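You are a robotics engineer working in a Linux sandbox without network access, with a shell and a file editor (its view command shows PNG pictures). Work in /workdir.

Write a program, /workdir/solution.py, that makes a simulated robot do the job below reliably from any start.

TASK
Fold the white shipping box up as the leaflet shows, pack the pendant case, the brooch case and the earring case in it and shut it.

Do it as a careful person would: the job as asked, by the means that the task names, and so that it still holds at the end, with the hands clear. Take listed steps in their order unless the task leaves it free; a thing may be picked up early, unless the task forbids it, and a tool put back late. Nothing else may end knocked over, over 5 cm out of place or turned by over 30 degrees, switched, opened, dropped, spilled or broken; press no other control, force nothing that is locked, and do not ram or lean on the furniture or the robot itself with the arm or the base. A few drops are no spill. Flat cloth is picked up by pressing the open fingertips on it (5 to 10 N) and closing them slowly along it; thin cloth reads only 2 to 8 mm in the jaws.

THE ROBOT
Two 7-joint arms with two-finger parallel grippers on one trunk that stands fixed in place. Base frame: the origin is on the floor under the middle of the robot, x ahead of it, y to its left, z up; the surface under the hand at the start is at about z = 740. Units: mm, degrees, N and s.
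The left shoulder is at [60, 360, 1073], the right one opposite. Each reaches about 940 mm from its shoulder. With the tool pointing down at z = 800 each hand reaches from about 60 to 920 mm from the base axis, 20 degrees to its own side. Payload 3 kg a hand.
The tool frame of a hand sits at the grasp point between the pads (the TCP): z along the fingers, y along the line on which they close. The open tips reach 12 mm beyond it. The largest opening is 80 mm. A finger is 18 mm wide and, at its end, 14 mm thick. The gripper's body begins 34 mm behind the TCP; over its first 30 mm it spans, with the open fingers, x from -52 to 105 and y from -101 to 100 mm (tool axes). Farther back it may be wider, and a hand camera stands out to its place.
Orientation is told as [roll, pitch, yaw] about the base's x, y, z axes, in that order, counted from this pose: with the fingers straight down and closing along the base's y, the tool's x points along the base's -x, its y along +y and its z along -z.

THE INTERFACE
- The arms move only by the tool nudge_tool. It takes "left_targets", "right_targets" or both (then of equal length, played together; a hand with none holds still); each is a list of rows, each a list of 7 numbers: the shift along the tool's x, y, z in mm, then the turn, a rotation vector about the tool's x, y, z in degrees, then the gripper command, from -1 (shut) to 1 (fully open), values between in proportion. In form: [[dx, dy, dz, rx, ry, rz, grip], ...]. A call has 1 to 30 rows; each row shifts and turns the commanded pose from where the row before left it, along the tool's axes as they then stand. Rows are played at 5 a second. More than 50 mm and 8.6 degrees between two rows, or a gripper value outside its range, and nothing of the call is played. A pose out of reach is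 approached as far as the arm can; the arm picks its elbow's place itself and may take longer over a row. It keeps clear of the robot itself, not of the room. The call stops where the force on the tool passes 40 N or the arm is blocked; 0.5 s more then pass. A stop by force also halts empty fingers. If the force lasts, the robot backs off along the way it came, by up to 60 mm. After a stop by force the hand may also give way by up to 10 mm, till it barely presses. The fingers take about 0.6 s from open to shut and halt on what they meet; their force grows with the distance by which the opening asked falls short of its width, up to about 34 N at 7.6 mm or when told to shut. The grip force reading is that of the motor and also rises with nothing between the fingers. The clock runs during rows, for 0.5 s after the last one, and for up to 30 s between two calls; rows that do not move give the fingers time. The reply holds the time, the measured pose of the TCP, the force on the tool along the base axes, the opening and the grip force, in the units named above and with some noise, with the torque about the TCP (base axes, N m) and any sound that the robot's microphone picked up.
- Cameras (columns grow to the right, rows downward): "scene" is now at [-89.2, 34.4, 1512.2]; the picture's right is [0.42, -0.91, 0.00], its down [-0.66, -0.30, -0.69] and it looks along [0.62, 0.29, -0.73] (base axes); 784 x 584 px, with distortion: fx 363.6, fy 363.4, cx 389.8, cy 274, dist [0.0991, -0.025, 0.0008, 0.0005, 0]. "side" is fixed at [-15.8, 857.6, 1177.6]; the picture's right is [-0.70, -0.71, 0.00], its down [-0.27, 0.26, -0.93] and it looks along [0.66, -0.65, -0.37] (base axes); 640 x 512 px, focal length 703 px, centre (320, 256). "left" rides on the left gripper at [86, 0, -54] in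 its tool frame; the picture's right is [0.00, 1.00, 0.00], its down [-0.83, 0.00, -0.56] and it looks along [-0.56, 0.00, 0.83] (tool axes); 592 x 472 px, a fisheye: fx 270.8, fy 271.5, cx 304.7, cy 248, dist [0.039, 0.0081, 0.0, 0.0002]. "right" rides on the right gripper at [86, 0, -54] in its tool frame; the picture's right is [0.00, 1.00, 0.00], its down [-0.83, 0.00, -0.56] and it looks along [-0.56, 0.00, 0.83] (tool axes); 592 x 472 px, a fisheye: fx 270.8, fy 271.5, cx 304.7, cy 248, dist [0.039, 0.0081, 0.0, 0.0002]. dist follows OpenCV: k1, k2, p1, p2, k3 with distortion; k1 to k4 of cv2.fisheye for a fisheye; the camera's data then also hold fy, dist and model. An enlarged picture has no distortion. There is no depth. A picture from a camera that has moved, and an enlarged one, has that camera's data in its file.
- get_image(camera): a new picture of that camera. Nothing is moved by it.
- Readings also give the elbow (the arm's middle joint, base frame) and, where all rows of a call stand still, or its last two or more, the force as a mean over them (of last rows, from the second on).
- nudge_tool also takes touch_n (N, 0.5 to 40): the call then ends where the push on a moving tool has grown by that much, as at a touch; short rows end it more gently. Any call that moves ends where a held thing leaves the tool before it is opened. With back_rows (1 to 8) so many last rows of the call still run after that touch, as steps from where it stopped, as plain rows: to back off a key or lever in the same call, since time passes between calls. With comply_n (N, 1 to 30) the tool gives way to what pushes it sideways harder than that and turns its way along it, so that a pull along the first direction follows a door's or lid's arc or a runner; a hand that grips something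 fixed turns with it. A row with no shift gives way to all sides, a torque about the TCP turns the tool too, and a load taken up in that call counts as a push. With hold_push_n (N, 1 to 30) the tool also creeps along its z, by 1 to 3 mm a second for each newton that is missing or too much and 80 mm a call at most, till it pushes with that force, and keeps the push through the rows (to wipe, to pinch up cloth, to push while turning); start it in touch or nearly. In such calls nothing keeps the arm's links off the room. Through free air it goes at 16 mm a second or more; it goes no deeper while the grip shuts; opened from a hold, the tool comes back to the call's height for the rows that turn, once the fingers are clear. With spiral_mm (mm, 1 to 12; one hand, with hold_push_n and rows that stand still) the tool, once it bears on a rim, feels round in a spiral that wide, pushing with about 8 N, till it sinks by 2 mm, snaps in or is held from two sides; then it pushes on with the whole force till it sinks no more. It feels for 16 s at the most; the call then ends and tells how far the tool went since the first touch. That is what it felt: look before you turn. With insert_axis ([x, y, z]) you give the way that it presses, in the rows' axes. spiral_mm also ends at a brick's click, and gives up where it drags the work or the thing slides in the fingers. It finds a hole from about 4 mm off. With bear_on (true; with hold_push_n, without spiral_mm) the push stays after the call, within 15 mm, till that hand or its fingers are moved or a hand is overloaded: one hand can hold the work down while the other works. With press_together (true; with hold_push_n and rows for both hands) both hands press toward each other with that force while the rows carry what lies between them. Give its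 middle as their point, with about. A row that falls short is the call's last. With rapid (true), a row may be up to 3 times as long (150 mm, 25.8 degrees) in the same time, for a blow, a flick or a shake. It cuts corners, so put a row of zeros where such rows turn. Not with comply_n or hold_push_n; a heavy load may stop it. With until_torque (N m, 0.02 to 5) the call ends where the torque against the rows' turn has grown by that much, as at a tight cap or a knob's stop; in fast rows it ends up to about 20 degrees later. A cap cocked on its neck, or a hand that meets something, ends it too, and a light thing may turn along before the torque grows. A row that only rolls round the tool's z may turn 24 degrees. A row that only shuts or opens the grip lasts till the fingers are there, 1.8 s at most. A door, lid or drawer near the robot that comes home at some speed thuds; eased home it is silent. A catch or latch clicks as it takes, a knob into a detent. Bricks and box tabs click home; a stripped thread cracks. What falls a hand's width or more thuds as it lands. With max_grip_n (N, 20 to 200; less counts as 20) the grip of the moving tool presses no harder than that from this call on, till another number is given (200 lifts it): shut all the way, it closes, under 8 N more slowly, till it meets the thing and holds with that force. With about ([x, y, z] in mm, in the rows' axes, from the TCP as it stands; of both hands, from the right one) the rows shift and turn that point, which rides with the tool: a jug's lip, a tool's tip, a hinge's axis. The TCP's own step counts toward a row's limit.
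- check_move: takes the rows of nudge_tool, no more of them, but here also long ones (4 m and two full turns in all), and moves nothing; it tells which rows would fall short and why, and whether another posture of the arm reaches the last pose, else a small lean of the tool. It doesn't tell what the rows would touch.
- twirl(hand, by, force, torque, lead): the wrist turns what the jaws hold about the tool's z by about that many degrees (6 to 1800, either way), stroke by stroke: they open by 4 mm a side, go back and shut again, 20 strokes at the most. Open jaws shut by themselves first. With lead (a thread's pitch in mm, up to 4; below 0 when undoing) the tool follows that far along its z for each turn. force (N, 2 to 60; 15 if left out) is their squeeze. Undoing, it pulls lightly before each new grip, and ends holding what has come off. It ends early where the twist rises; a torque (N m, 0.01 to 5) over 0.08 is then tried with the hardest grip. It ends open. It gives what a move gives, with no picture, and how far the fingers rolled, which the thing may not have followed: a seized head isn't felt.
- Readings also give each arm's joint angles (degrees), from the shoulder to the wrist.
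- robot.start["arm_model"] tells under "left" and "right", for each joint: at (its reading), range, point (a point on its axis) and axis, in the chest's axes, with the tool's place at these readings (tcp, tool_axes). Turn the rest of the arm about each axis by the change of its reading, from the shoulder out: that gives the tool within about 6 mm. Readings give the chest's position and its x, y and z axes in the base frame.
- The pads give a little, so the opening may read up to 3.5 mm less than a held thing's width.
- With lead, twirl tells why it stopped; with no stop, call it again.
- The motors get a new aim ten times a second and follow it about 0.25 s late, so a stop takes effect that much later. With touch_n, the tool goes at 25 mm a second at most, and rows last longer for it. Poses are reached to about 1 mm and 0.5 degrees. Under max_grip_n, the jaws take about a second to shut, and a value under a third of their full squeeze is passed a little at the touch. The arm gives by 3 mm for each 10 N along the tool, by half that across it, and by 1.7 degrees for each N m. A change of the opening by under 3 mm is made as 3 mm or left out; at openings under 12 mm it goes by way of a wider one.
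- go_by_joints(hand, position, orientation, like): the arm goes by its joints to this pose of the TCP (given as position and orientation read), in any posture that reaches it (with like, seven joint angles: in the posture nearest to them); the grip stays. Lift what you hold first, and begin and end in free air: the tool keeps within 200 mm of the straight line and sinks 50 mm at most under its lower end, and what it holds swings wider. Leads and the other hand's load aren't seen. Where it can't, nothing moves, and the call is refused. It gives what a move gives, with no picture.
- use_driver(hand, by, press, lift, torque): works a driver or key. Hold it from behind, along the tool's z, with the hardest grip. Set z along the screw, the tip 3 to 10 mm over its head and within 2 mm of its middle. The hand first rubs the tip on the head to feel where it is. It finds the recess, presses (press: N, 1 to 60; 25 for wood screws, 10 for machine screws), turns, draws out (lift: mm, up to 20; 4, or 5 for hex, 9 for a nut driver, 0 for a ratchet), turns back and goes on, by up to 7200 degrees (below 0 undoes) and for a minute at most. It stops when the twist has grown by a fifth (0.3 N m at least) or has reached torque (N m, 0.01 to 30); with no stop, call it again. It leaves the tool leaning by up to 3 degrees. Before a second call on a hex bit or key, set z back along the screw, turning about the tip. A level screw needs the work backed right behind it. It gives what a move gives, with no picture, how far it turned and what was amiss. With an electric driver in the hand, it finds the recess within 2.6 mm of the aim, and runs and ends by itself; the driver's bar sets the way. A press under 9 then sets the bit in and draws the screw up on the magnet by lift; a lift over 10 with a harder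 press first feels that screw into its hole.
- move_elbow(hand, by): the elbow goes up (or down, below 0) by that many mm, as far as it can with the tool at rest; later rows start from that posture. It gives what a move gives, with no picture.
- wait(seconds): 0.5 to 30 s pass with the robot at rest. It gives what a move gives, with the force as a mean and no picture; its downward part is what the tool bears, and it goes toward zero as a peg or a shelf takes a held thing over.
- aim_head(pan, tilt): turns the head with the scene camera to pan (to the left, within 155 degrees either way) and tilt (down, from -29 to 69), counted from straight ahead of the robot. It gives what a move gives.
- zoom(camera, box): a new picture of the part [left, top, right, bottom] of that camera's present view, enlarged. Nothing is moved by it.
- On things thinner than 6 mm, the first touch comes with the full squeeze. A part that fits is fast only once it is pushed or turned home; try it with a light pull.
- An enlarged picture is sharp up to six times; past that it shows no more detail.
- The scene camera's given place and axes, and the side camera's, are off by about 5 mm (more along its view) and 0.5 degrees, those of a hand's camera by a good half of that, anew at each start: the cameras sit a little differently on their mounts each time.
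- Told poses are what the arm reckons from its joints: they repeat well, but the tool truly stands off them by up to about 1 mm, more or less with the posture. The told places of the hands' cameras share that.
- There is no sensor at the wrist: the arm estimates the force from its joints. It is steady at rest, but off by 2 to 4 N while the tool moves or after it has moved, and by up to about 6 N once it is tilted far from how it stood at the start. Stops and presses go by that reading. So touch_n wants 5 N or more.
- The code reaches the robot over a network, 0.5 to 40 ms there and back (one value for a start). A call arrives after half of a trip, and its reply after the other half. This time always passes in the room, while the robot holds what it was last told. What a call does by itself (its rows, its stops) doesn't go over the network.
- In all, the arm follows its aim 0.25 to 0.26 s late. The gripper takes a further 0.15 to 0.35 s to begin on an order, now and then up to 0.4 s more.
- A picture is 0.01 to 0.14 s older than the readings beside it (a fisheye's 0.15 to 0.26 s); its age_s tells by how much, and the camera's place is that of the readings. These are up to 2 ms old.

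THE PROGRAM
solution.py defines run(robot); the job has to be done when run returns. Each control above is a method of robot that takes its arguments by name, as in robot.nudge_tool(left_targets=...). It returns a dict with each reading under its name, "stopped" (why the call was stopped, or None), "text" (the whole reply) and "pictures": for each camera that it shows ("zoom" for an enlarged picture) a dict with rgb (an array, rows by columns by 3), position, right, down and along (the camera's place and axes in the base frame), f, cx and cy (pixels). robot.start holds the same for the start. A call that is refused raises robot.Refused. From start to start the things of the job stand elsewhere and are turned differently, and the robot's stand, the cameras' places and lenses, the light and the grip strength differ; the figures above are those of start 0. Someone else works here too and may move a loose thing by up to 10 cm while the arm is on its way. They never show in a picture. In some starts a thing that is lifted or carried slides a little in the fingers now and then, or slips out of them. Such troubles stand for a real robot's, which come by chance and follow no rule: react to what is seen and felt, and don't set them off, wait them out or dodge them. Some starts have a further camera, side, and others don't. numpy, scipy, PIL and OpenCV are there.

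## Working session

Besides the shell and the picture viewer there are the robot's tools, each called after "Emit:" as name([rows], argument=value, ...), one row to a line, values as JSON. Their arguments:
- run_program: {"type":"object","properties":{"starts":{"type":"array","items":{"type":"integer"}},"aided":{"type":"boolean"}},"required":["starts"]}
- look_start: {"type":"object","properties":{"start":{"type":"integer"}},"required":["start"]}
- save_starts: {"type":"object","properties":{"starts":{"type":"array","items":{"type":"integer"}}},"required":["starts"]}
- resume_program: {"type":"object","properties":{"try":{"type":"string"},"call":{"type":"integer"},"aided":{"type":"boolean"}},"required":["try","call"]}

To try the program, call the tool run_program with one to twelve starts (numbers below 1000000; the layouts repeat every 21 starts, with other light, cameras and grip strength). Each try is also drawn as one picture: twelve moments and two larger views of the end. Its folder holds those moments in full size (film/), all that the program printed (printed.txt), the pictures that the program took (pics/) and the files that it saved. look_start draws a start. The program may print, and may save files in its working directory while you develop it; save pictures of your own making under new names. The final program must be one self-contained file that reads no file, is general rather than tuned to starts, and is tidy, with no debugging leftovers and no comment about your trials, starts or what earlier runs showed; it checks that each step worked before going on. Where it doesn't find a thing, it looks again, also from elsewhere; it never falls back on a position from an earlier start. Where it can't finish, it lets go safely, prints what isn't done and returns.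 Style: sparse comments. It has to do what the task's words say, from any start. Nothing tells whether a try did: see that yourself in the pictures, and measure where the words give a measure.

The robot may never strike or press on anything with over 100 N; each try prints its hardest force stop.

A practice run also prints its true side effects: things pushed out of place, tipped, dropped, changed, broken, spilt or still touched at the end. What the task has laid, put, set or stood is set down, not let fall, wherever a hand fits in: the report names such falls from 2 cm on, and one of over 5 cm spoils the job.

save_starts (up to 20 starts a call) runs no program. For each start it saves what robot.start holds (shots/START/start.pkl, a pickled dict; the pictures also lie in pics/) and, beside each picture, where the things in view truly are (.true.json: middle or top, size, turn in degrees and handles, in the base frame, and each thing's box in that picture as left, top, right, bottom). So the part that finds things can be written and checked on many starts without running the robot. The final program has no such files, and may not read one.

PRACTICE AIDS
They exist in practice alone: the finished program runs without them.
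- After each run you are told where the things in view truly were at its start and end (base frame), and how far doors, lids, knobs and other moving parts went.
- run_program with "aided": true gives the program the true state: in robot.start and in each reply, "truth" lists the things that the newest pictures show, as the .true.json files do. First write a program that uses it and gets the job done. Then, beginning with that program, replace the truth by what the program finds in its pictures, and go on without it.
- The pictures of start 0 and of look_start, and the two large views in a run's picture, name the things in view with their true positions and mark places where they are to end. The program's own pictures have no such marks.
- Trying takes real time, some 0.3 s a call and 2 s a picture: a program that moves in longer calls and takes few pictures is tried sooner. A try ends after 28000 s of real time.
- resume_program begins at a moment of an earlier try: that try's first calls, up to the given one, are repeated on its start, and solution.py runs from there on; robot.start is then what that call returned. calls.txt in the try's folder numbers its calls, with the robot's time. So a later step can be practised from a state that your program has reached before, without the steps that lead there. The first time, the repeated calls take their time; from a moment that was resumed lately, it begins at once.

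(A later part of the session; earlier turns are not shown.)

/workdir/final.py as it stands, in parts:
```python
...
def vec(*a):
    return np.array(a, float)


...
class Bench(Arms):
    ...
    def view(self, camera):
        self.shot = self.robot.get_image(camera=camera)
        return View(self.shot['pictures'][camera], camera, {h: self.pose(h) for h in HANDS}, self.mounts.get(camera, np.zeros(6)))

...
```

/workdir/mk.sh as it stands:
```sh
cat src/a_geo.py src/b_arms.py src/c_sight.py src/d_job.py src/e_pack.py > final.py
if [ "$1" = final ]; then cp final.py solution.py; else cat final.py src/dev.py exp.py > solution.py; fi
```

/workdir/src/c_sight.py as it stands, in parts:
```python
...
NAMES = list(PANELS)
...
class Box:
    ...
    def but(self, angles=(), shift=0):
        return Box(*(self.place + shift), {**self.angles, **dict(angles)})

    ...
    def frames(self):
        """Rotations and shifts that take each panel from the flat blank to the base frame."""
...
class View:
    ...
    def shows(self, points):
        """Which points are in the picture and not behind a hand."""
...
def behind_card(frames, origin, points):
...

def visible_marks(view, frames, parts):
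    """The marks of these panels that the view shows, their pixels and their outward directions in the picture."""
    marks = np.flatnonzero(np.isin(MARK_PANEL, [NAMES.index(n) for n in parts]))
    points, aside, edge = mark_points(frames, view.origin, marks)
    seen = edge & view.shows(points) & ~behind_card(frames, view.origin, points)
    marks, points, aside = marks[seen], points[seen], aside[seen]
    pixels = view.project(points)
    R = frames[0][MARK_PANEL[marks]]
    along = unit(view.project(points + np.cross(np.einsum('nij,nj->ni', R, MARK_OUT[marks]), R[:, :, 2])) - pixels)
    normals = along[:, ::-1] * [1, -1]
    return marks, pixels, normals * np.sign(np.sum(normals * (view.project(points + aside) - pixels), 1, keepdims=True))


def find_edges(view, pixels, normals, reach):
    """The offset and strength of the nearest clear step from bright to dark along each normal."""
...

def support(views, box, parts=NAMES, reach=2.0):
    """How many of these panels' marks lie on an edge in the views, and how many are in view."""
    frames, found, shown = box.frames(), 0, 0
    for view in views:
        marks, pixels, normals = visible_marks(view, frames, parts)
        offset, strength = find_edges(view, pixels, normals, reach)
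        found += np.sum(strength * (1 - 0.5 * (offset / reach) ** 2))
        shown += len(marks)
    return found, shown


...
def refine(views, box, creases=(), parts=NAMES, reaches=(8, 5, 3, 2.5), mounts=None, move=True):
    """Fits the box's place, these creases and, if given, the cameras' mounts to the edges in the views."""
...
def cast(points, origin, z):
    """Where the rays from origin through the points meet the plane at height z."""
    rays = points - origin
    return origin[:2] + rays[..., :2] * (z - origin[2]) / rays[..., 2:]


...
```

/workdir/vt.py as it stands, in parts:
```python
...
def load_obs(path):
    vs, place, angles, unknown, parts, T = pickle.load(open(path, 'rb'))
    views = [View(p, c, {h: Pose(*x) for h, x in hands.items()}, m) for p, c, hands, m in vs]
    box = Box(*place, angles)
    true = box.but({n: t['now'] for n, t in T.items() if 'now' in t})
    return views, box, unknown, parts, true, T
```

```bash
cd /workdir; python3 - <<'E'
s=open('src/c_sight.py').read()
s=s.replace('''def visible_marks(view, frames, parts):
    """The marks of these panels that the view shows, their pixels and their outward directions in the picture."""''','''def visible_marks(view, frames, parts, stark=False):
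    """The marks of these panels that the view shows, their pixels and their outward directions in the picture.

    Stark marks are those that stand out against the table.
    """''')
s=s.replace('''    marks, points, aside = marks[seen], points[seen], aside[seen]
''','''    if stark:
        z = frames[1][0][2] - 1
        ground = np.c_[cast(points + 3 * aside, view.origin, z), np.full(len(points), z)]
        seen &= (points[:, 2] < view.origin[2] - 10) & view.shows(ground) & ~behind_card(frames, view.origin, ground)
    marks, points, aside = marks[seen], points[seen], aside[seen]
''')
s=s.replace("def support(views, box, parts=NAMES, reach=2.0):","def support(views, box, parts=NAMES, reach=2.0, stark=False):")
s=s.replace("""        marks, pixels, normals = visible_marks(view, frames, parts)
        offset, strength = find_edges(view, pixels, normals, reach)
        found +=""","""        marks, pixels, normals = visible_marks(view, frames, parts, stark)
        offset, strength = find_edges(view, pixels, normals, reach)
        found +=""")
open('src/c_sight.py','w').write(s)
E
sh mk.sh; cat > t5.py <<'E'
from vt import *
import glob
for run in sys.argv[1:]:
  for f in sorted(glob.glob(f'runs/{run}/obs*.pkl')):
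    views, box, u, parts, true, T = load_obs(f)
    loose=[n for n in parts if abs(true.angles.get(n,0))>3 or n=='back' and true.angles['front']>80]
    b=refine(views,true,loose,parts,(6,4,3,2.5))
    a=support(views,b,parts); s=support(views,b,parts,3,True)
    out=[]
    for sh in ((12,0,0,0),(0,12,0,0),(0,-25,0,0),(25,0,0,0),(0,0,0,6)):
        c=refine(views,b.but(shift=vec(*sh)),loose,parts,(6,4,3,2.5)); e=np.abs(c.place-b.place).max()
        x=support(views,c,parts,3,True); out.append('  - ' if e<2.5 else f'{x[0]/max(x[1],1):.2f}')
    print(run[:3],f[-7:-4],f'{a[0]/a[1]:.2f} stark {s[0]/max(s[1],1):.2f}/{s[1]}',*out)
E
python3 t5.py 069_start19 070_start19
```

```text
069 002 0.96 stark 0.98/209   -    -  0.64 0.10   - 
069 004 0.89 stark 0.91/177   -    -  0.56 0.17   - 
069 006 0.78 stark 0.82/211   -    -  0.61 0.34   - 
069 008 0.78 stark 0.82/212   -    -  0.60 0.33   - 
069 010 0.85 stark 0.95/251   -    -  0.59 0.08 0.46
069 012 0.85 stark 0.95/250   -    -  0.63 0.07 0.48
069 014 0.83 stark 0.92/227 0.25   -  0.44 0.11   - 
069 016 0.70 stark 0.88/193 0.60   -  0.67 0.15   - 
069 018 0.69 stark 0.89/192   -    -    -  0.15   - 
069 020 0.69 stark 0.89/194   -    -    -  0.16   - 
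069 022 0.67 stark 0.86/182   -    -  0.45 0.16   - 
069 024 0.73 stark 0.78/146 0.18 0.64 0.44 0.15   - 
069 026 0.72 stark 0.82/115   -    -  0.35 0.15   - 
069 028 0.78 stark 0.81/138 0.37 0.42 0.64 0.28   - 
069 030 0.63 stark 0.88/138   -    -  0.58 0.42 0.79
069 032 0.67 stark 0.84/129 0.33 0.46 0.39 0.22   - 
069 034 0.45 stark 0.50/110 0.12 0.26 0.44 0.30 0.40
069 036 0.97 stark 0.98/198   -    -  0.23 0.26   - 
069 038 0.95 stark 0.97/188   -    -  0.30 0.22   - 
069 040 0.57 stark 0.74/268 0.53   -  0.35 0.35   - 
069 042 0.28 stark 0.32/127 0.29 0.02 0.08 0.28 0.52
069 044 0.45 stark 0.55/411 0.35   -  0.30 0.28   - 
070 002 0.36 stark 0.51/109 0.23   -  0.55 0.07 0.53
070 004 0.98 stark 0.99/197   -    -  0.27 0.26   - 
070 006 0.96 stark 0.98/187   -    -  0.35 0.22 0.14
070 008 0.58 stark 0.77/262 0.40 0.37 0.39 0.36   - 
```

```bash
cd /workdir; ls; cat mk.sh; wc -l src/*.py; cat src/a_geo.py src/b_arms.py
```

```text
__pycache__
ed.py
exp.py
final.py
mk.sh
old
pics
rs.py
runs
shots
solution.py
src
start0
t1.py
t2.py
t3.py
t4.py
t5.py
tools.py
v
vt.py
zs.sh
cat src/a_geo.py src/b_arms.py src/c_sight.py src/d_job.py src/e_pack.py > final.py
if [ "$1" = final ]; then cp final.py solution.py; else cat final.py src/dev.py exp.py > solution.py; fi
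   65 src/a_geo.py
  106 src/b_arms.py
  375 src/c_sight.py
  515 src/d_job.py
   89 src/dev.py
  225 src/e_pack.py
 1375 total
"""Folds the shipping box, packs the three cases and shuts the lid.

Places on the box are (u, v, z) in mm from the middle of its base: v toward the front wall,
u away from the robot. A hand's attitude is a yaw, then a lean about u (positive: hand toward -v).
"""
import re
from collections import namedtuple
from functools import partial

import cv2
import numpy as np
from scipy.optimize import least_squares
from scipy.spatial.transform import Rotation

HANDS = ('left', 'right')
TIP = 12.0          # fingertips beyond the TCP
FINGER = 13.5       # thickness of a fingertip
STIFFNESS = 2.7     # N for each mm that the arm gives
CARD = 1.5          # half the card's thickness
TABLE = 740.0


class Trouble(Exception):
    """A move or a step went wrong and may be tried again."""


class Unfinished(Exception):
    """The job cannot go on."""


def vec(*a):
    return np.array(a, float)


def sin(deg):
    return np.sin(np.radians(deg))


def cos(deg):
    return np.cos(np.radians(deg))


def unit(a):
    return a / (np.linalg.norm(a, axis=-1, keepdims=True) + 1e-12)


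def turn(rotvec):
    return Rotation.from_rotvec(rotvec, degrees=True).as_matrix()


def turn_of(R):
    return Rotation.from_matrix(R).as_rotvec(degrees=True)


def wrap(deg, period=360):
    return (deg + period / 2) % period - period / 2


UP = vec(0, 0, 1)
DOWNWARD = np.diag([-1.0, 1.0, -1.0])


def attitude(yaw, lean=0):
    return turn([lean, 0, 0]) @ turn([0, 0, yaw]) @ DOWNWARD


Pose = namedtuple('Pose', 'p R width', defaults=(None, None))


class Arms:
    """Absolute poses in the base frame on top of the robot's relative rows."""

    def __init__(self, robot):
        self.robot = robot
        self.reply = robot.start
        self.aim = {h: self.pose(h) for h in HANDS}
        self.readings = dict.fromkeys(HANDS, 0)
        self.pressing = {}
        self.clicks = 0

    def pose(self, hand):
        R = Rotation.from_euler('xyz', self.reply[hand + '_orientation'], degrees=True).as_matrix()
        width = float(np.clip(self.reply[hand + '_grip_width'], 0, 80))
        return Pose(vec(*self.reply[hand + '_position']), R @ DOWNWARD, width)

    def force(self, hand):
        return vec(*self.reply[hand + '_contact_force'])

    def wait(self, seconds):
        self.reply = self.robot.wait(seconds=seconds)

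    def tuck_elbow(self, hand):
        outward = self.reply[hand + '_elbow'][1] * (1 if hand == 'left' else -1)
        if outward > 375:
            try:
                self.reply = self.robot.move_elbow(hand=hand, by=120)
            except self.robot.Refused:
                pass

    def _rows(self, paths, step, angle):
        """The rows through each hand's poses, and the pose after each row."""
        rows, poses = {h: [] for h in paths}, {h: [] for h in paths}
        now = {h: self.aim[h] for h in paths}
        for goals in zip(*paths.values()):
            goal = {h: Pose(*(a if b is None else b for a, b in zip(now[h], g))) for h, g in zip(paths, goals)}
            swing = {h: turn_of(now[h].R.T @ goal[h].R) for h in paths}
            length = max(max(np.linalg.norm(goal[h].p - now[h].p) / step, np.linalg.norm(swing[h]) / angle)
                         for h in paths)
            n = max(1, int(np.ceil(length - 1e-6)))
            for h in paths:
                first = now[h]
                for part in np.arange(1, n + 1) / n:
                    p, R, _ = now[h]
                    shift = np.round(R.T @ (first.p + (goal[h].p - first.p) * part - p), 1)
                    twist = np.round(turn_of(R.T @ first.R @ turn(swing[h] * part)), 1)
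                    width = first.width + (goal[h].width - first.width) * part
                    now[h] = Pose(p + R @ shift, R @ turn(twist), width)
                    rows[h].append([float(x) for x in (*shift, *twist, np.clip(width / 40 - 1, -1, 1))])
                    poses[h].append(now[h])
        return rows, poses

    def _trim(self, hand):
        """In free air the reading tells where the aim stands."""
        self.readings[hand] += 1
        gain = max(1 / self.readings[hand], 0.35)
        aim, real = self.aim[hand], self.pose(hand)
        self.aim[hand] = Pose(aim.p + gain * (real.p - aim.p), aim.R @ turn(gain * turn_of(aim.R.T @ real.R)), aim.width)

    def _take_stop(self):
        """A stop sets both aims to the measured poses, so a holding hand has to press anew."""
        for hand in HANDS:
            self.aim[hand] = self.pose(hand)._replace(width=self.aim[hand].width)
            self.readings[hand] = 0
        for hand, pose in list(self.pressing.items()):
            self.play({hand: [pose]}, step=2.5)
            self.pressing[hand] = pose

    def play(self, paths, step=30, angle=6, settle=0, free=False, carrying=False, resumes=6, **options):
        """Moves through poses (None keeps a value). Tells whether a touch that was asked for ended the move."""
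        for hand in paths:
            self.pressing.pop(hand, None)
        rows, poses = self._rows(paths, step, angle)
        for h in paths:
            rows[h] += [[0.0] * 6 + rows[h][-1][6:]] * settle
            poses[h] += poses[h][-1:] * settle
        count = len(rows[h])
        for first in range(0, count, 30):
            self.reply = self.robot.nudge_tool(**{h + '_targets': rows[h][first:first + 30] for h in paths}, **options)
            self.clicks += self.reply['text'].count('click')
            why = self.reply['stopped']
            row = re.search(r'row (\d+)', why or '')
            last = min(first + (int(row.group(1)) if row else 1 if why else 30), count) - 1
            for h in paths:
                self.aim[h] = poses[h][last]
            if why:
                self._take_stop()
                # card that passes between shut fingers is reported as a lost grip
                if 'left the tool' in why and resumes and not carrying:
                    rest = {h: poses[h][last:] for h in paths}
                    return self.play(rest, min(step * 1.1, 48), min(angle * 1.1, 8.3), 0, free, False, resumes - 1, **options)
                if 'touch_n' in options and 'touch' in why:
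                    return True
                raise Trouble(why)
            if 'out of reach' in self.reply['text']:
                self._take_stop()
                raise Trouble('a pose is out of reach')
        if free:
            for hand in paths:
                self._trim(hand)
        return False
```

```bash
cd /workdir; cat src/c_sight.py
```

```text
Panel = namedtuple('Panel', 'parent hinge out outline')


def both_ways(half):
    return half + [(-u, v) for u, v in reversed(half)]


def make_panels():
    """The die cut: each panel's parent, a point of its crease, the way it runs from there, and its outline."""
    panels = {
        'base': Panel(None, None, None, both_ways([(96.5, -71.5), (96.5, 71.5)])),
        'front': Panel('base', (0, 72), (0, 1), both_ways([(97.4, 72), (97.4, 120)])),
        'rim': Panel('front', (0, 120), (0, 1), both_ways([(94, 120), (94, 126)])),
        'inner': Panel('rim', (0, 126), (0, 1), both_ways([(94, 126), (91, 172.7)])),
        'back': Panel('base', (0, -72), (0, -1), both_ways([(96.5, -72), (96.5, -120)])),
        'lid': Panel('back', (0, -120), (0, -1), both_ways([(92, -120), (92, -253)])),
        'flap': Panel('lid', (0, -253), (0, -1), both_ways([(87.3, -253), (75.3, -292.2)])),
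    }
    wing = [(0, 6), (7, 7), (15, 12), (23, 20), (31, 33), (39.9, 49), (39.9, 110.7), (0, 126)]
    for k, side in ((-1, 'near'), (1, 'far')):
        panels[side + ' side'] = Panel('base', (k * 97, 0), (k, 0),
                                       [(k * 97, -70), (k * 144.5, -70), (k * 144.5, 70), (k * 97, 70)])
        panels[side + ' wing'] = Panel('lid', (k * 92, -120), (k, 0), [(k * (92 + d), -120 - s) for d, s in wing])
        for m, end, length in ((1, 'front', 60.5), (-1, 'back', 55.7)):
            ear = [(3, 0), (3, length), (35, length), (45.7, length - 21), (45.7, 0)]
            panels[f'{side} {end} ear'] = Panel(side + ' side', (k * 97, m * 68), (0, m),
                                                [(k * (97 + a), m * (68 + r)) for a, r in ear])
    return panels


PANELS = make_panels()
NAMES = list(PANELS)


def family(name):
    """A panel with all that hangs on it."""
    return [name] + [n for child, p in PANELS.items() if p.parent == name for n in family(child)]


def make_marks(spacing=5.0):
    """Points on cut edges, creases and slots: panel, panel across the crease or -1, place, outward direction."""
    def off_segment(p, a, b):
        return np.linalg.norm(p - a - np.clip((p - a) @ (b - a) / ((b - a) @ (b - a)), 0, 1) * (b - a))

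    marks = []
    for name, panel in PANELS.items():
        corners = np.array(panel.outline, float)
        creases = [np.array(p.outline, float)[[0, -1]] for p in PANELS.values() if p.parent == name]
        for a, b in zip(corners, np.roll(corners, -1, 0)):
            out = unit(vec(b[1] - a[1], a[0] - b[0]))
            out *= np.sign(out @ (a - corners.mean(0)))
            crease = panel.parent and max(abs((c - panel.hinge) @ panel.out) for c in (a, b)) < 0.1
            n = int(np.linalg.norm(b - a) / spacing)
            for part in (np.arange(n) + 0.5) / max(n, 1):
                p = a + (b - a) * part
                if all(off_segment(p, *c) > 2.6 for c in creases):
                    marks.append((NAMES.index(name), NAMES.index(panel.parent) if crease else -1, *p, CARD, *out, 0))
    for u in (*np.arange(-69, -38, spacing), *np.arange(39, 70, spacing)):
        marks += [(0, -1, u, 63, CARD, 0, 1, 0), (0, -1, u, 67, CARD, 0, -1, 0)]
    marks = np.array(marks)
    return marks[:, 0].astype(int), marks[:, 1].astype(int), marks[:, 2:5], marks[:, 5:]


MARK_PANEL, MARK_ACROSS, MARK_PLACE, MARK_OUT = make_marks()


class Box:
    """Where the box lies, and how far each crease is folded."""

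    def __init__(self, x, y, z, yaw, angles=None):
        self.place = vec(x, y, z, yaw)
        self.angles = dict(angles or dict.fromkeys(NAMES[1:], 0.0))

    def but(self, angles=(), shift=0):
        return Box(*(self.place + shift), {**self.angles, **dict(angles)})

    @property
    def axes(self):
        return turn([0, 0, self.place[3]])

    def to_base(self, p):
        return self.place[:3] + self.axes @ np.asarray(p, float)

    def to_box(self, p):
        return self.axes.T @ (p - self.place[:3])

    def frames(self):
        """Rotations and shifts that take each panel from the flat blank to the base frame."""
        axes = np.array([(p.out[1], -p.out[0], 0) for p in list(PANELS.values())[1:]], float)
        folds = turn(axes * np.array([self.angles[n] for n in NAMES[1:]])[:, None])
        R, t = [self.axes], [self.place[:3]]
        for name, fold in zip(NAMES[1:], folds):
            k, hinge = NAMES.index(PANELS[name].parent), vec(*PANELS[name].hinge, CARD)
            R.append(R[k] @ fold)
            t.append(t[k] + R[k] @ (hinge - fold @ hinge))
        return np.array(R), np.array(t)


def hand_blocks(width, own):
    """Boxes round a hand's parts, in its tool frame."""
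    y = width / 2
    blocks = [((-12, s * y - 2 - 16 * (s < 0), -8), (12, s * y + 2 + 16 * (s > 0), 14)) for s in (-1, 1)]
    blocks += [((-14, s * y - 2 - 28 * (s < 0), -36), (14, s * y + 2 + 28 * (s > 0), -4)) for s in (-1, 1)]
    blocks += [((-24, -104, -108), (24, 104, -32))]
    if not own:
        blocks += [((-56, -35, -110), (0, 35, -43)), ((0, -24, -110), (113, 24, -47)), ((-60, -60, -330), (60, 60, -105))]
    return np.array(blocks, float)


class View:
    """A picture with its camera, and the hands that hide parts of it."""

    def __init__(self, picture, camera='scene', hands=None, mount=np.zeros(6)):
        self.picture, self.camera, self.hands = picture, camera, hands or {}
        self.rgb = np.ascontiguousarray(picture['rgb'])
        self.blue = cv2.GaussianBlur(self.rgb[..., 2].astype(np.float32), (0, 0), 0.7)
        self.set_mount(mount)

    def set_mount(self, mount):
        """Corrects the told pose by a shift and a turn in the camera's own axes."""
        axes = np.array([self.picture[k] for k in ('right', 'down', 'along')], float)
        self.origin = self.picture['position'] + mount[:3] @ axes
        self.axes = turn(mount[3:]) @ axes

    def project(self, points):
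        c = self.picture
        x, y, z = np.moveaxis((points - self.origin) @ self.axes.T, -1, 0)
        k = c.get('dist')
        if c.get('model') == 'fisheye':
            r = np.hypot(x, y) + 1e-9
            t = np.arctan2(r, z)
            scale = t * np.polyval([*k[::-1], 1], t * t) / r
            a, b = x * scale, y * scale
        else:
            a, b = x / np.maximum(z, 1), y / np.maximum(z, 1)
            if k is not None:
                r2 = np.minimum(a * a + b * b, 3)
                scale = np.polyval([k[4], k[1], k[0], 1], r2)
                a, b = (a * scale + 2 * k[2] * a * b + k[3] * (r2 + 2 * a * a),
                        b * scale + 2 * k[3] * a * b + k[2] * (r2 + 2 * b * b))
        return np.stack([a * c['f'] + c['cx'], b * c.get('fy', c['f']) + c['cy']], -1)

    def shows(self, points):
        """Which points are in the picture and not behind a hand."""
        pixels = self.project(points)
        size = self.blue.shape[::-1]
        seen = np.all((pixels > 6) & (pixels < np.subtract(size, 7)), -1)
        seen &= unit(points - self.origin) @ self.axes[2] > cos(61)
        for hand, (p, R, width) in self.hands.items():
            start, rays = (self.origin - p) @ R, (points - self.origin) @ R
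            ends = (hand_blocks(width, hand == self.camera)[:, :, None] - start) / (rays + 1e-9)
            enter, leave = ends.min(1).max(-1), ends.max(1).min(-1)
            seen &= ~np.any((enter < leave) & (enter < 1) & (leave > 0), 0)
        return seen

    def sample(self, image, pixels):
        pixels = pixels.astype(np.float32)
        return cv2.remap(image, pixels[..., 0], pixels[..., 1], cv2.INTER_LINEAR, borderMode=cv2.BORDER_REPLICATE)

    def from_above(self, middle, half, z, grain):
        """The picture as a map of the plane at height z, with the base x and y of its pixels."""
        ticks = np.arange(-half, half, grain)
        xy = np.stack(np.meshgrid(middle[0] + ticks, middle[1] + ticks), -1)
        points = np.dstack([xy, np.full(xy.shape[:2], z)])
        seen = self.shows(points.reshape(-1, 3)).reshape(xy.shape[:2])
        return self.sample(self.rgb, self.project(points)) * seen[..., None].astype(np.uint8), xy


def mark_points(frames, origin, marks):
    """Where marks lie on the outline seen from origin, their way out of it, and which of them make an edge."""
    R, t = frames
    own, across = MARK_PANEL[marks], MARK_ACROSS[marks]
    middle = np.einsum('nij,nj->ni', R[own], MARK_PLACE[marks]) + t[own]
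    out, normal = np.einsum('nij,nj->ni', R[own], MARK_OUT[marks]), R[own][:, :, 2]
    ray = unit(origin - middle)
    facing = np.sum(normal * ray, 1, keepdims=True)
    aside = unit(np.cross(np.cross(out, normal), ray))
    aside *= np.sign(np.sum(aside * out, 1, keepdims=True))
    crease = across >= 0
    beyond = np.sum(np.einsum('nij,nj->ni', R[across], MARK_OUT[marks]) * aside, 1)
    edge = np.where(crease, beyond < -0.05, np.abs(facing[:, 0]) > 0.1)
    return middle + CARD * np.where(crease[:, None], aside, normal * np.sign(facing)), aside, edge


def behind_card(frames, origin, points):
    hidden = np.zeros(len(points), bool)
    for R, t, panel in zip(*frames, PANELS.values()):
        start, rays = (origin - t) @ R, (points - origin) @ R
        part = (CARD - start[2]) / (rays[:, 2] + 1e-9)
        hit = start[:2] + part[:, None] * rays[:, :2]
        corners = np.array(panel.outline, float)
        sides, to_hit = np.roll(corners, -1, 0) - corners, hit[:, None] - corners
        left = sides[:, 0] * to_hit[..., 1] - sides[:, 1] * to_hit[..., 0] > 0
        hidden |= (left.all(1) | ~left.any(1)) & (part > 0) & (part < 0.995)
    return hidden


def visible_marks(view, frames, parts, stark=False):
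    """The marks of these panels that the view shows, their pixels and their outward directions in the picture.

    Stark marks are those that stand out against the table.
    """
    marks = np.flatnonzero(np.isin(MARK_PANEL, [NAMES.index(n) for n in parts]))
    points, aside, edge = mark_points(frames, view.origin, marks)
    seen = edge & view.shows(points) & ~behind_card(frames, view.origin, points)
    if stark:
        z = frames[1][0][2] - 1
        ground = np.c_[cast(points + 3 * aside, view.origin, z), np.full(len(points), z)]
        seen &= (points[:, 2] < view.origin[2] - 10) & view.shows(ground) & ~behind_card(frames, view.origin, ground)
    marks, points, aside = marks[seen], points[seen], aside[seen]
    pixels = view.project(points)
    R = frames[0][MARK_PANEL[marks]]
    along = unit(view.project(points + np.cross(np.einsum('nij,nj->ni', R, MARK_OUT[marks]), R[:, :, 2])) - pixels)
    normals = along[:, ::-1] * [1, -1]
    return marks, pixels, normals * np.sign(np.sum(normals * (view.project(points + aside) - pixels), 1, keepdims=True))


def find_edges(view, pixels, normals, reach):
    """The offset and strength of the nearest clear step from bright to dark along each normal."""
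    if not len(pixels):
        return np.zeros(0), np.zeros(0)
    offsets = np.arange(-reach - 1, reach + 1.1, 0.5)
    line = view.sample(view.blue, pixels[:, None] + offsets[:, None] * normals[:, None])
    step = (line[:, :-4] - line[:, 4:]) / (line.max(1, keepdims=True) + 20)
    offsets = offsets[2:-2]
    peak = (step[:, 1:-1] >= step[:, :-2]) & (step[:, 1:-1] > step[:, 2:])
    merit = peak * np.clip(step[:, 1:-1], 0, 0.3) * (1 - 0.5 * (offsets[1:-1] / reach) ** 2)
    k, rows = merit.argmax(1) + 1, np.arange(len(pixels))
    before, top, after = step[rows, k - 1], step[rows, k], step[rows, k + 1]
    fine = np.clip((after - before) / (2 * np.maximum(2 * top - before - after, 1e-6)), -0.5, 0.5)
    return offsets[k] + fine / 2, np.where(merit.max(1) > 0, np.clip((top - 0.03) / 0.12, 0, 1), 0)


def support(views, box, parts=NAMES, reach=2.0, stark=False):
    """How many of these panels' marks lie on an edge in the views, and how many are in view."""
    frames, found, shown = box.frames(), 0, 0
    for view in views:
        marks, pixels, normals = visible_marks(view, frames, parts, stark)
        offset, strength = find_edges(view, pixels, normals, reach)
        found += np.sum(strength * (1 - 0.5 * (offset / reach) ** 2))
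        shown += len(marks)
    return found, shown


def merit(views, box, parts=NAMES, reach=2.5):
    found, shown = support(views, box, parts, reach)
    return found - 0.3 * shown


def search_creases(views, box, creases):
    """Tries all angles of each crease in turn, on the panels that no later one moves."""
    for k, name in enumerate(creases):
        parts = [n for n in family(name) if not any(n in family(later) for later in creases[k + 1:])]
        guess = box.angles[name]
        angle = max(np.arange(-45 if 'ear' in name else -6, 125, 2.5),
                    key=lambda a: merit(views, box.but({name: a}), parts) - abs(a - guess) / 15)
        box = box.but({name: angle})
    return box


def refine(views, box, creases=(), parts=NAMES, reaches=(8, 5, 3, 2.5), mounts=None, move=True):
    """Fits the box's place, these creases and, if given, the cameras' mounts to the edges in the views."""
    creases, cameras = list(creases), list(mounts or ())
    spread = np.r_[np.multiply((20, 20, 0.01, 5), 1 if move else 1e-3), [4] * len(creases), [4, 4, 4, 0.6, 0.6, 0.6] * len(cameras)]

    def model(x):
        for view in views:
            if view.camera in cameras:
                view.set_mount(x[4 + len(creases):].reshape(-1, 6)[cameras.index(view.camera)])
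        return box.but({n: box.angles[n] + a for n, a in zip(creases, x[4:])}, x[:4])

    x = np.zeros(len(spread))
    for reach in reaches:
        frames, matches = model(x).frames(), []
        for view in views:
            marks, pixels, normals = visible_marks(view, frames, parts)
            offset, strength = find_edges(view, pixels, normals, reach)
            matches.append((marks, normals, np.sum(pixels * normals, 1) + offset, strength))

        def misses(x):
            frames = model(x).frames()
            return np.concatenate([np.sum(view.project(mark_points(frames, view.origin, marks)[0]) * normals, 1) - goal
                                   for view, (marks, normals, goal, _) in zip(views, matches)])

        miss = misses(x)
        slopes = np.stack([(misses(x + d) - miss) / 0.01 for d in 0.01 * np.eye(len(x))], 1)
        strength, change = np.concatenate([m[3] for m in matches]), np.zeros(len(x))
        for _ in range(10):
            weight = strength / (1 + ((miss + slopes @ change) / (reach / 3.5)) ** 2)
            weighted = slopes.T * weight
            change = -np.linalg.solve(weighted @ slopes + np.diag(spread ** -2.0), weighted @ miss + x / spread ** 2)
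        x = x + change
    for k, camera in enumerate(cameras):
        mounts[camera] = x[4 + len(creases):].reshape(-1, 6)[k]
    return model(x)


def search_box(view, box, middle, half=420, grain=4):
    """Matches the box's silhouette with the bright parts of the picture, at any place round middle."""
    image, xy = view.from_above(middle, half, box.place[2], grain)
    blue = image[..., 2].astype(np.float32)
    blue[blue == 0] = np.median(blue)
    size, trials = 2 * 330 // grain, []
    for yaw in range(-60, 61, 4):
        trial = Box(*box.place[:3], yaw, box.angles)
        shape = np.zeros((size, size), np.uint8)
        for R, t, panel in zip(*trial.frames(), PANELS.values()):
            corners = np.c_[panel.outline, np.full(len(panel.outline), CARD)] @ R.T + t
            cv2.fillPoly(shape, [np.int32((cast(corners, view.origin, box.place[2]) - box.place[:2]) / grain + size / 2)], 1)
        border = cv2.dilate(shape, np.ones((11, 11), np.uint8)) - shape
        padded = cv2.copyMakeBorder(blue, *[size // 2] * 4, cv2.BORDER_CONSTANT, value=float(np.median(blue)))
        score = cv2.matchTemplate(padded, np.float32(shape / shape.sum() - border / border.sum()), cv2.TM_CCORR)
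        _, best, _, (column, row) = cv2.minMaxLoc(score)
        trials.append((best, *(xy[0, 0] + grain * vec(column, row)), box.place[2], yaw))
    return Box(*max(trials)[1:], box.angles)


def cast(points, origin, z):
    """Where the rays from origin through the points meet the plane at height z."""
    rays = points - origin
    return origin[:2] + rays[..., :2] * (z - origin[2]) / rays[..., 2:]


Case = namedtuple('Case', 'name width channel tint')
CASES = (Case('pendant case', 54, 2, 0.17), Case('brooch case', 50, 1, 0.17), Case('earring case', 44, 0, 0.3))
CASE_HEIGHT = 20
CASE_LID = 10


def square(x, y, z, yaw, width):
    return vec(x, y, z) + width / 2 * vec((1, 1, 0), (-1, 1, 0), (-1, -1, 0), (1, -1, 0)) @ turn([0, 0, yaw]).T


def outside(points, corners):
    """How far points lie outside the convex hull of corners."""
    hull = corners[cv2.convexHull(np.float32(corners - corners.mean(0)), returnPoints=False)[:, 0]]
    sides, to_point = unit(np.roll(hull, -1, 0) - hull), points[:, None] - hull
    return np.max(to_point[..., 0] * sides[:, 1] - to_point[..., 1] * sides[:, 0], 1)


def case_outline(view, case, near, half):
    """The border of the patch of a case's colour and size that lies nearest to a point, on its level; or None."""
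    grain = max(0.5, half / 250)
    ticks = np.arange(-half, half, grain)
    points = np.stack(np.meshgrid(near[0] + ticks, near[1] + ticks, near[2]), -1)[:, :, 0]
    rgb = cv2.GaussianBlur(view.sample(view.rgb, view.project(points)).astype(np.float32), (0, 0), 1)
    own = rgb[..., case.channel]
    tint = (own - np.delete(rgb, case.channel, -1).max(-1)) / (own + 15)
    for level in case.tint + 0.025 * np.arange(5):
        borders = []
        for contour in cv2.findContours(np.uint8(tint > level), cv2.RETR_EXTERNAL, cv2.CHAIN_APPROX_NONE)[0]:
            sides = np.multiply(cv2.minAreaRect(contour)[1], grain / case.width)
            area = cv2.contourArea(contour) * (grain / case.width) ** 2
            if 0.75 < min(sides) and max(sides) < 1.6 and area > 0.7 * np.prod(sides):
                inner = cv2.fillPoly(np.zeros(tint.shape, np.uint8), [contour], 1) > 0
                if np.percentile(tint[inner], 70) > case.tint + 0.05:
                    borders.append(points[contour[:, 0, 1], contour[:, 0, 0]])
        if borders:
            return min(borders, key=lambda border: np.linalg.norm(border.mean(0) - near))
    return None


def fit_case(sightings, case, z):
    """The middle of a case's top and its yaw, from pairs of a camera's place and the border seen from there."""
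    def misses(x):
        top, rows = square(*x[:4], case.width), [vec((x[2] - z) / 12, x[4] / 2)]
        for origin, border in sightings:
            pixel = np.linalg.norm(origin - border[0]) / 270
            corners = cast(np.r_[top, top - CASE_LID * UP], origin, border[0, 2])
            rows.append(np.tanh(outside(border[:, :2], corners) / pixel / 2 - x[4] / 2) * 8 / len(border) ** 0.5)
        return np.concatenate(rows)

    middle, _, yaw = cv2.minAreaRect(np.float32(sightings[-1][1][:, :2]))
    return least_squares(misses, vec(*middle, z, yaw, 0)).x[:4]
```

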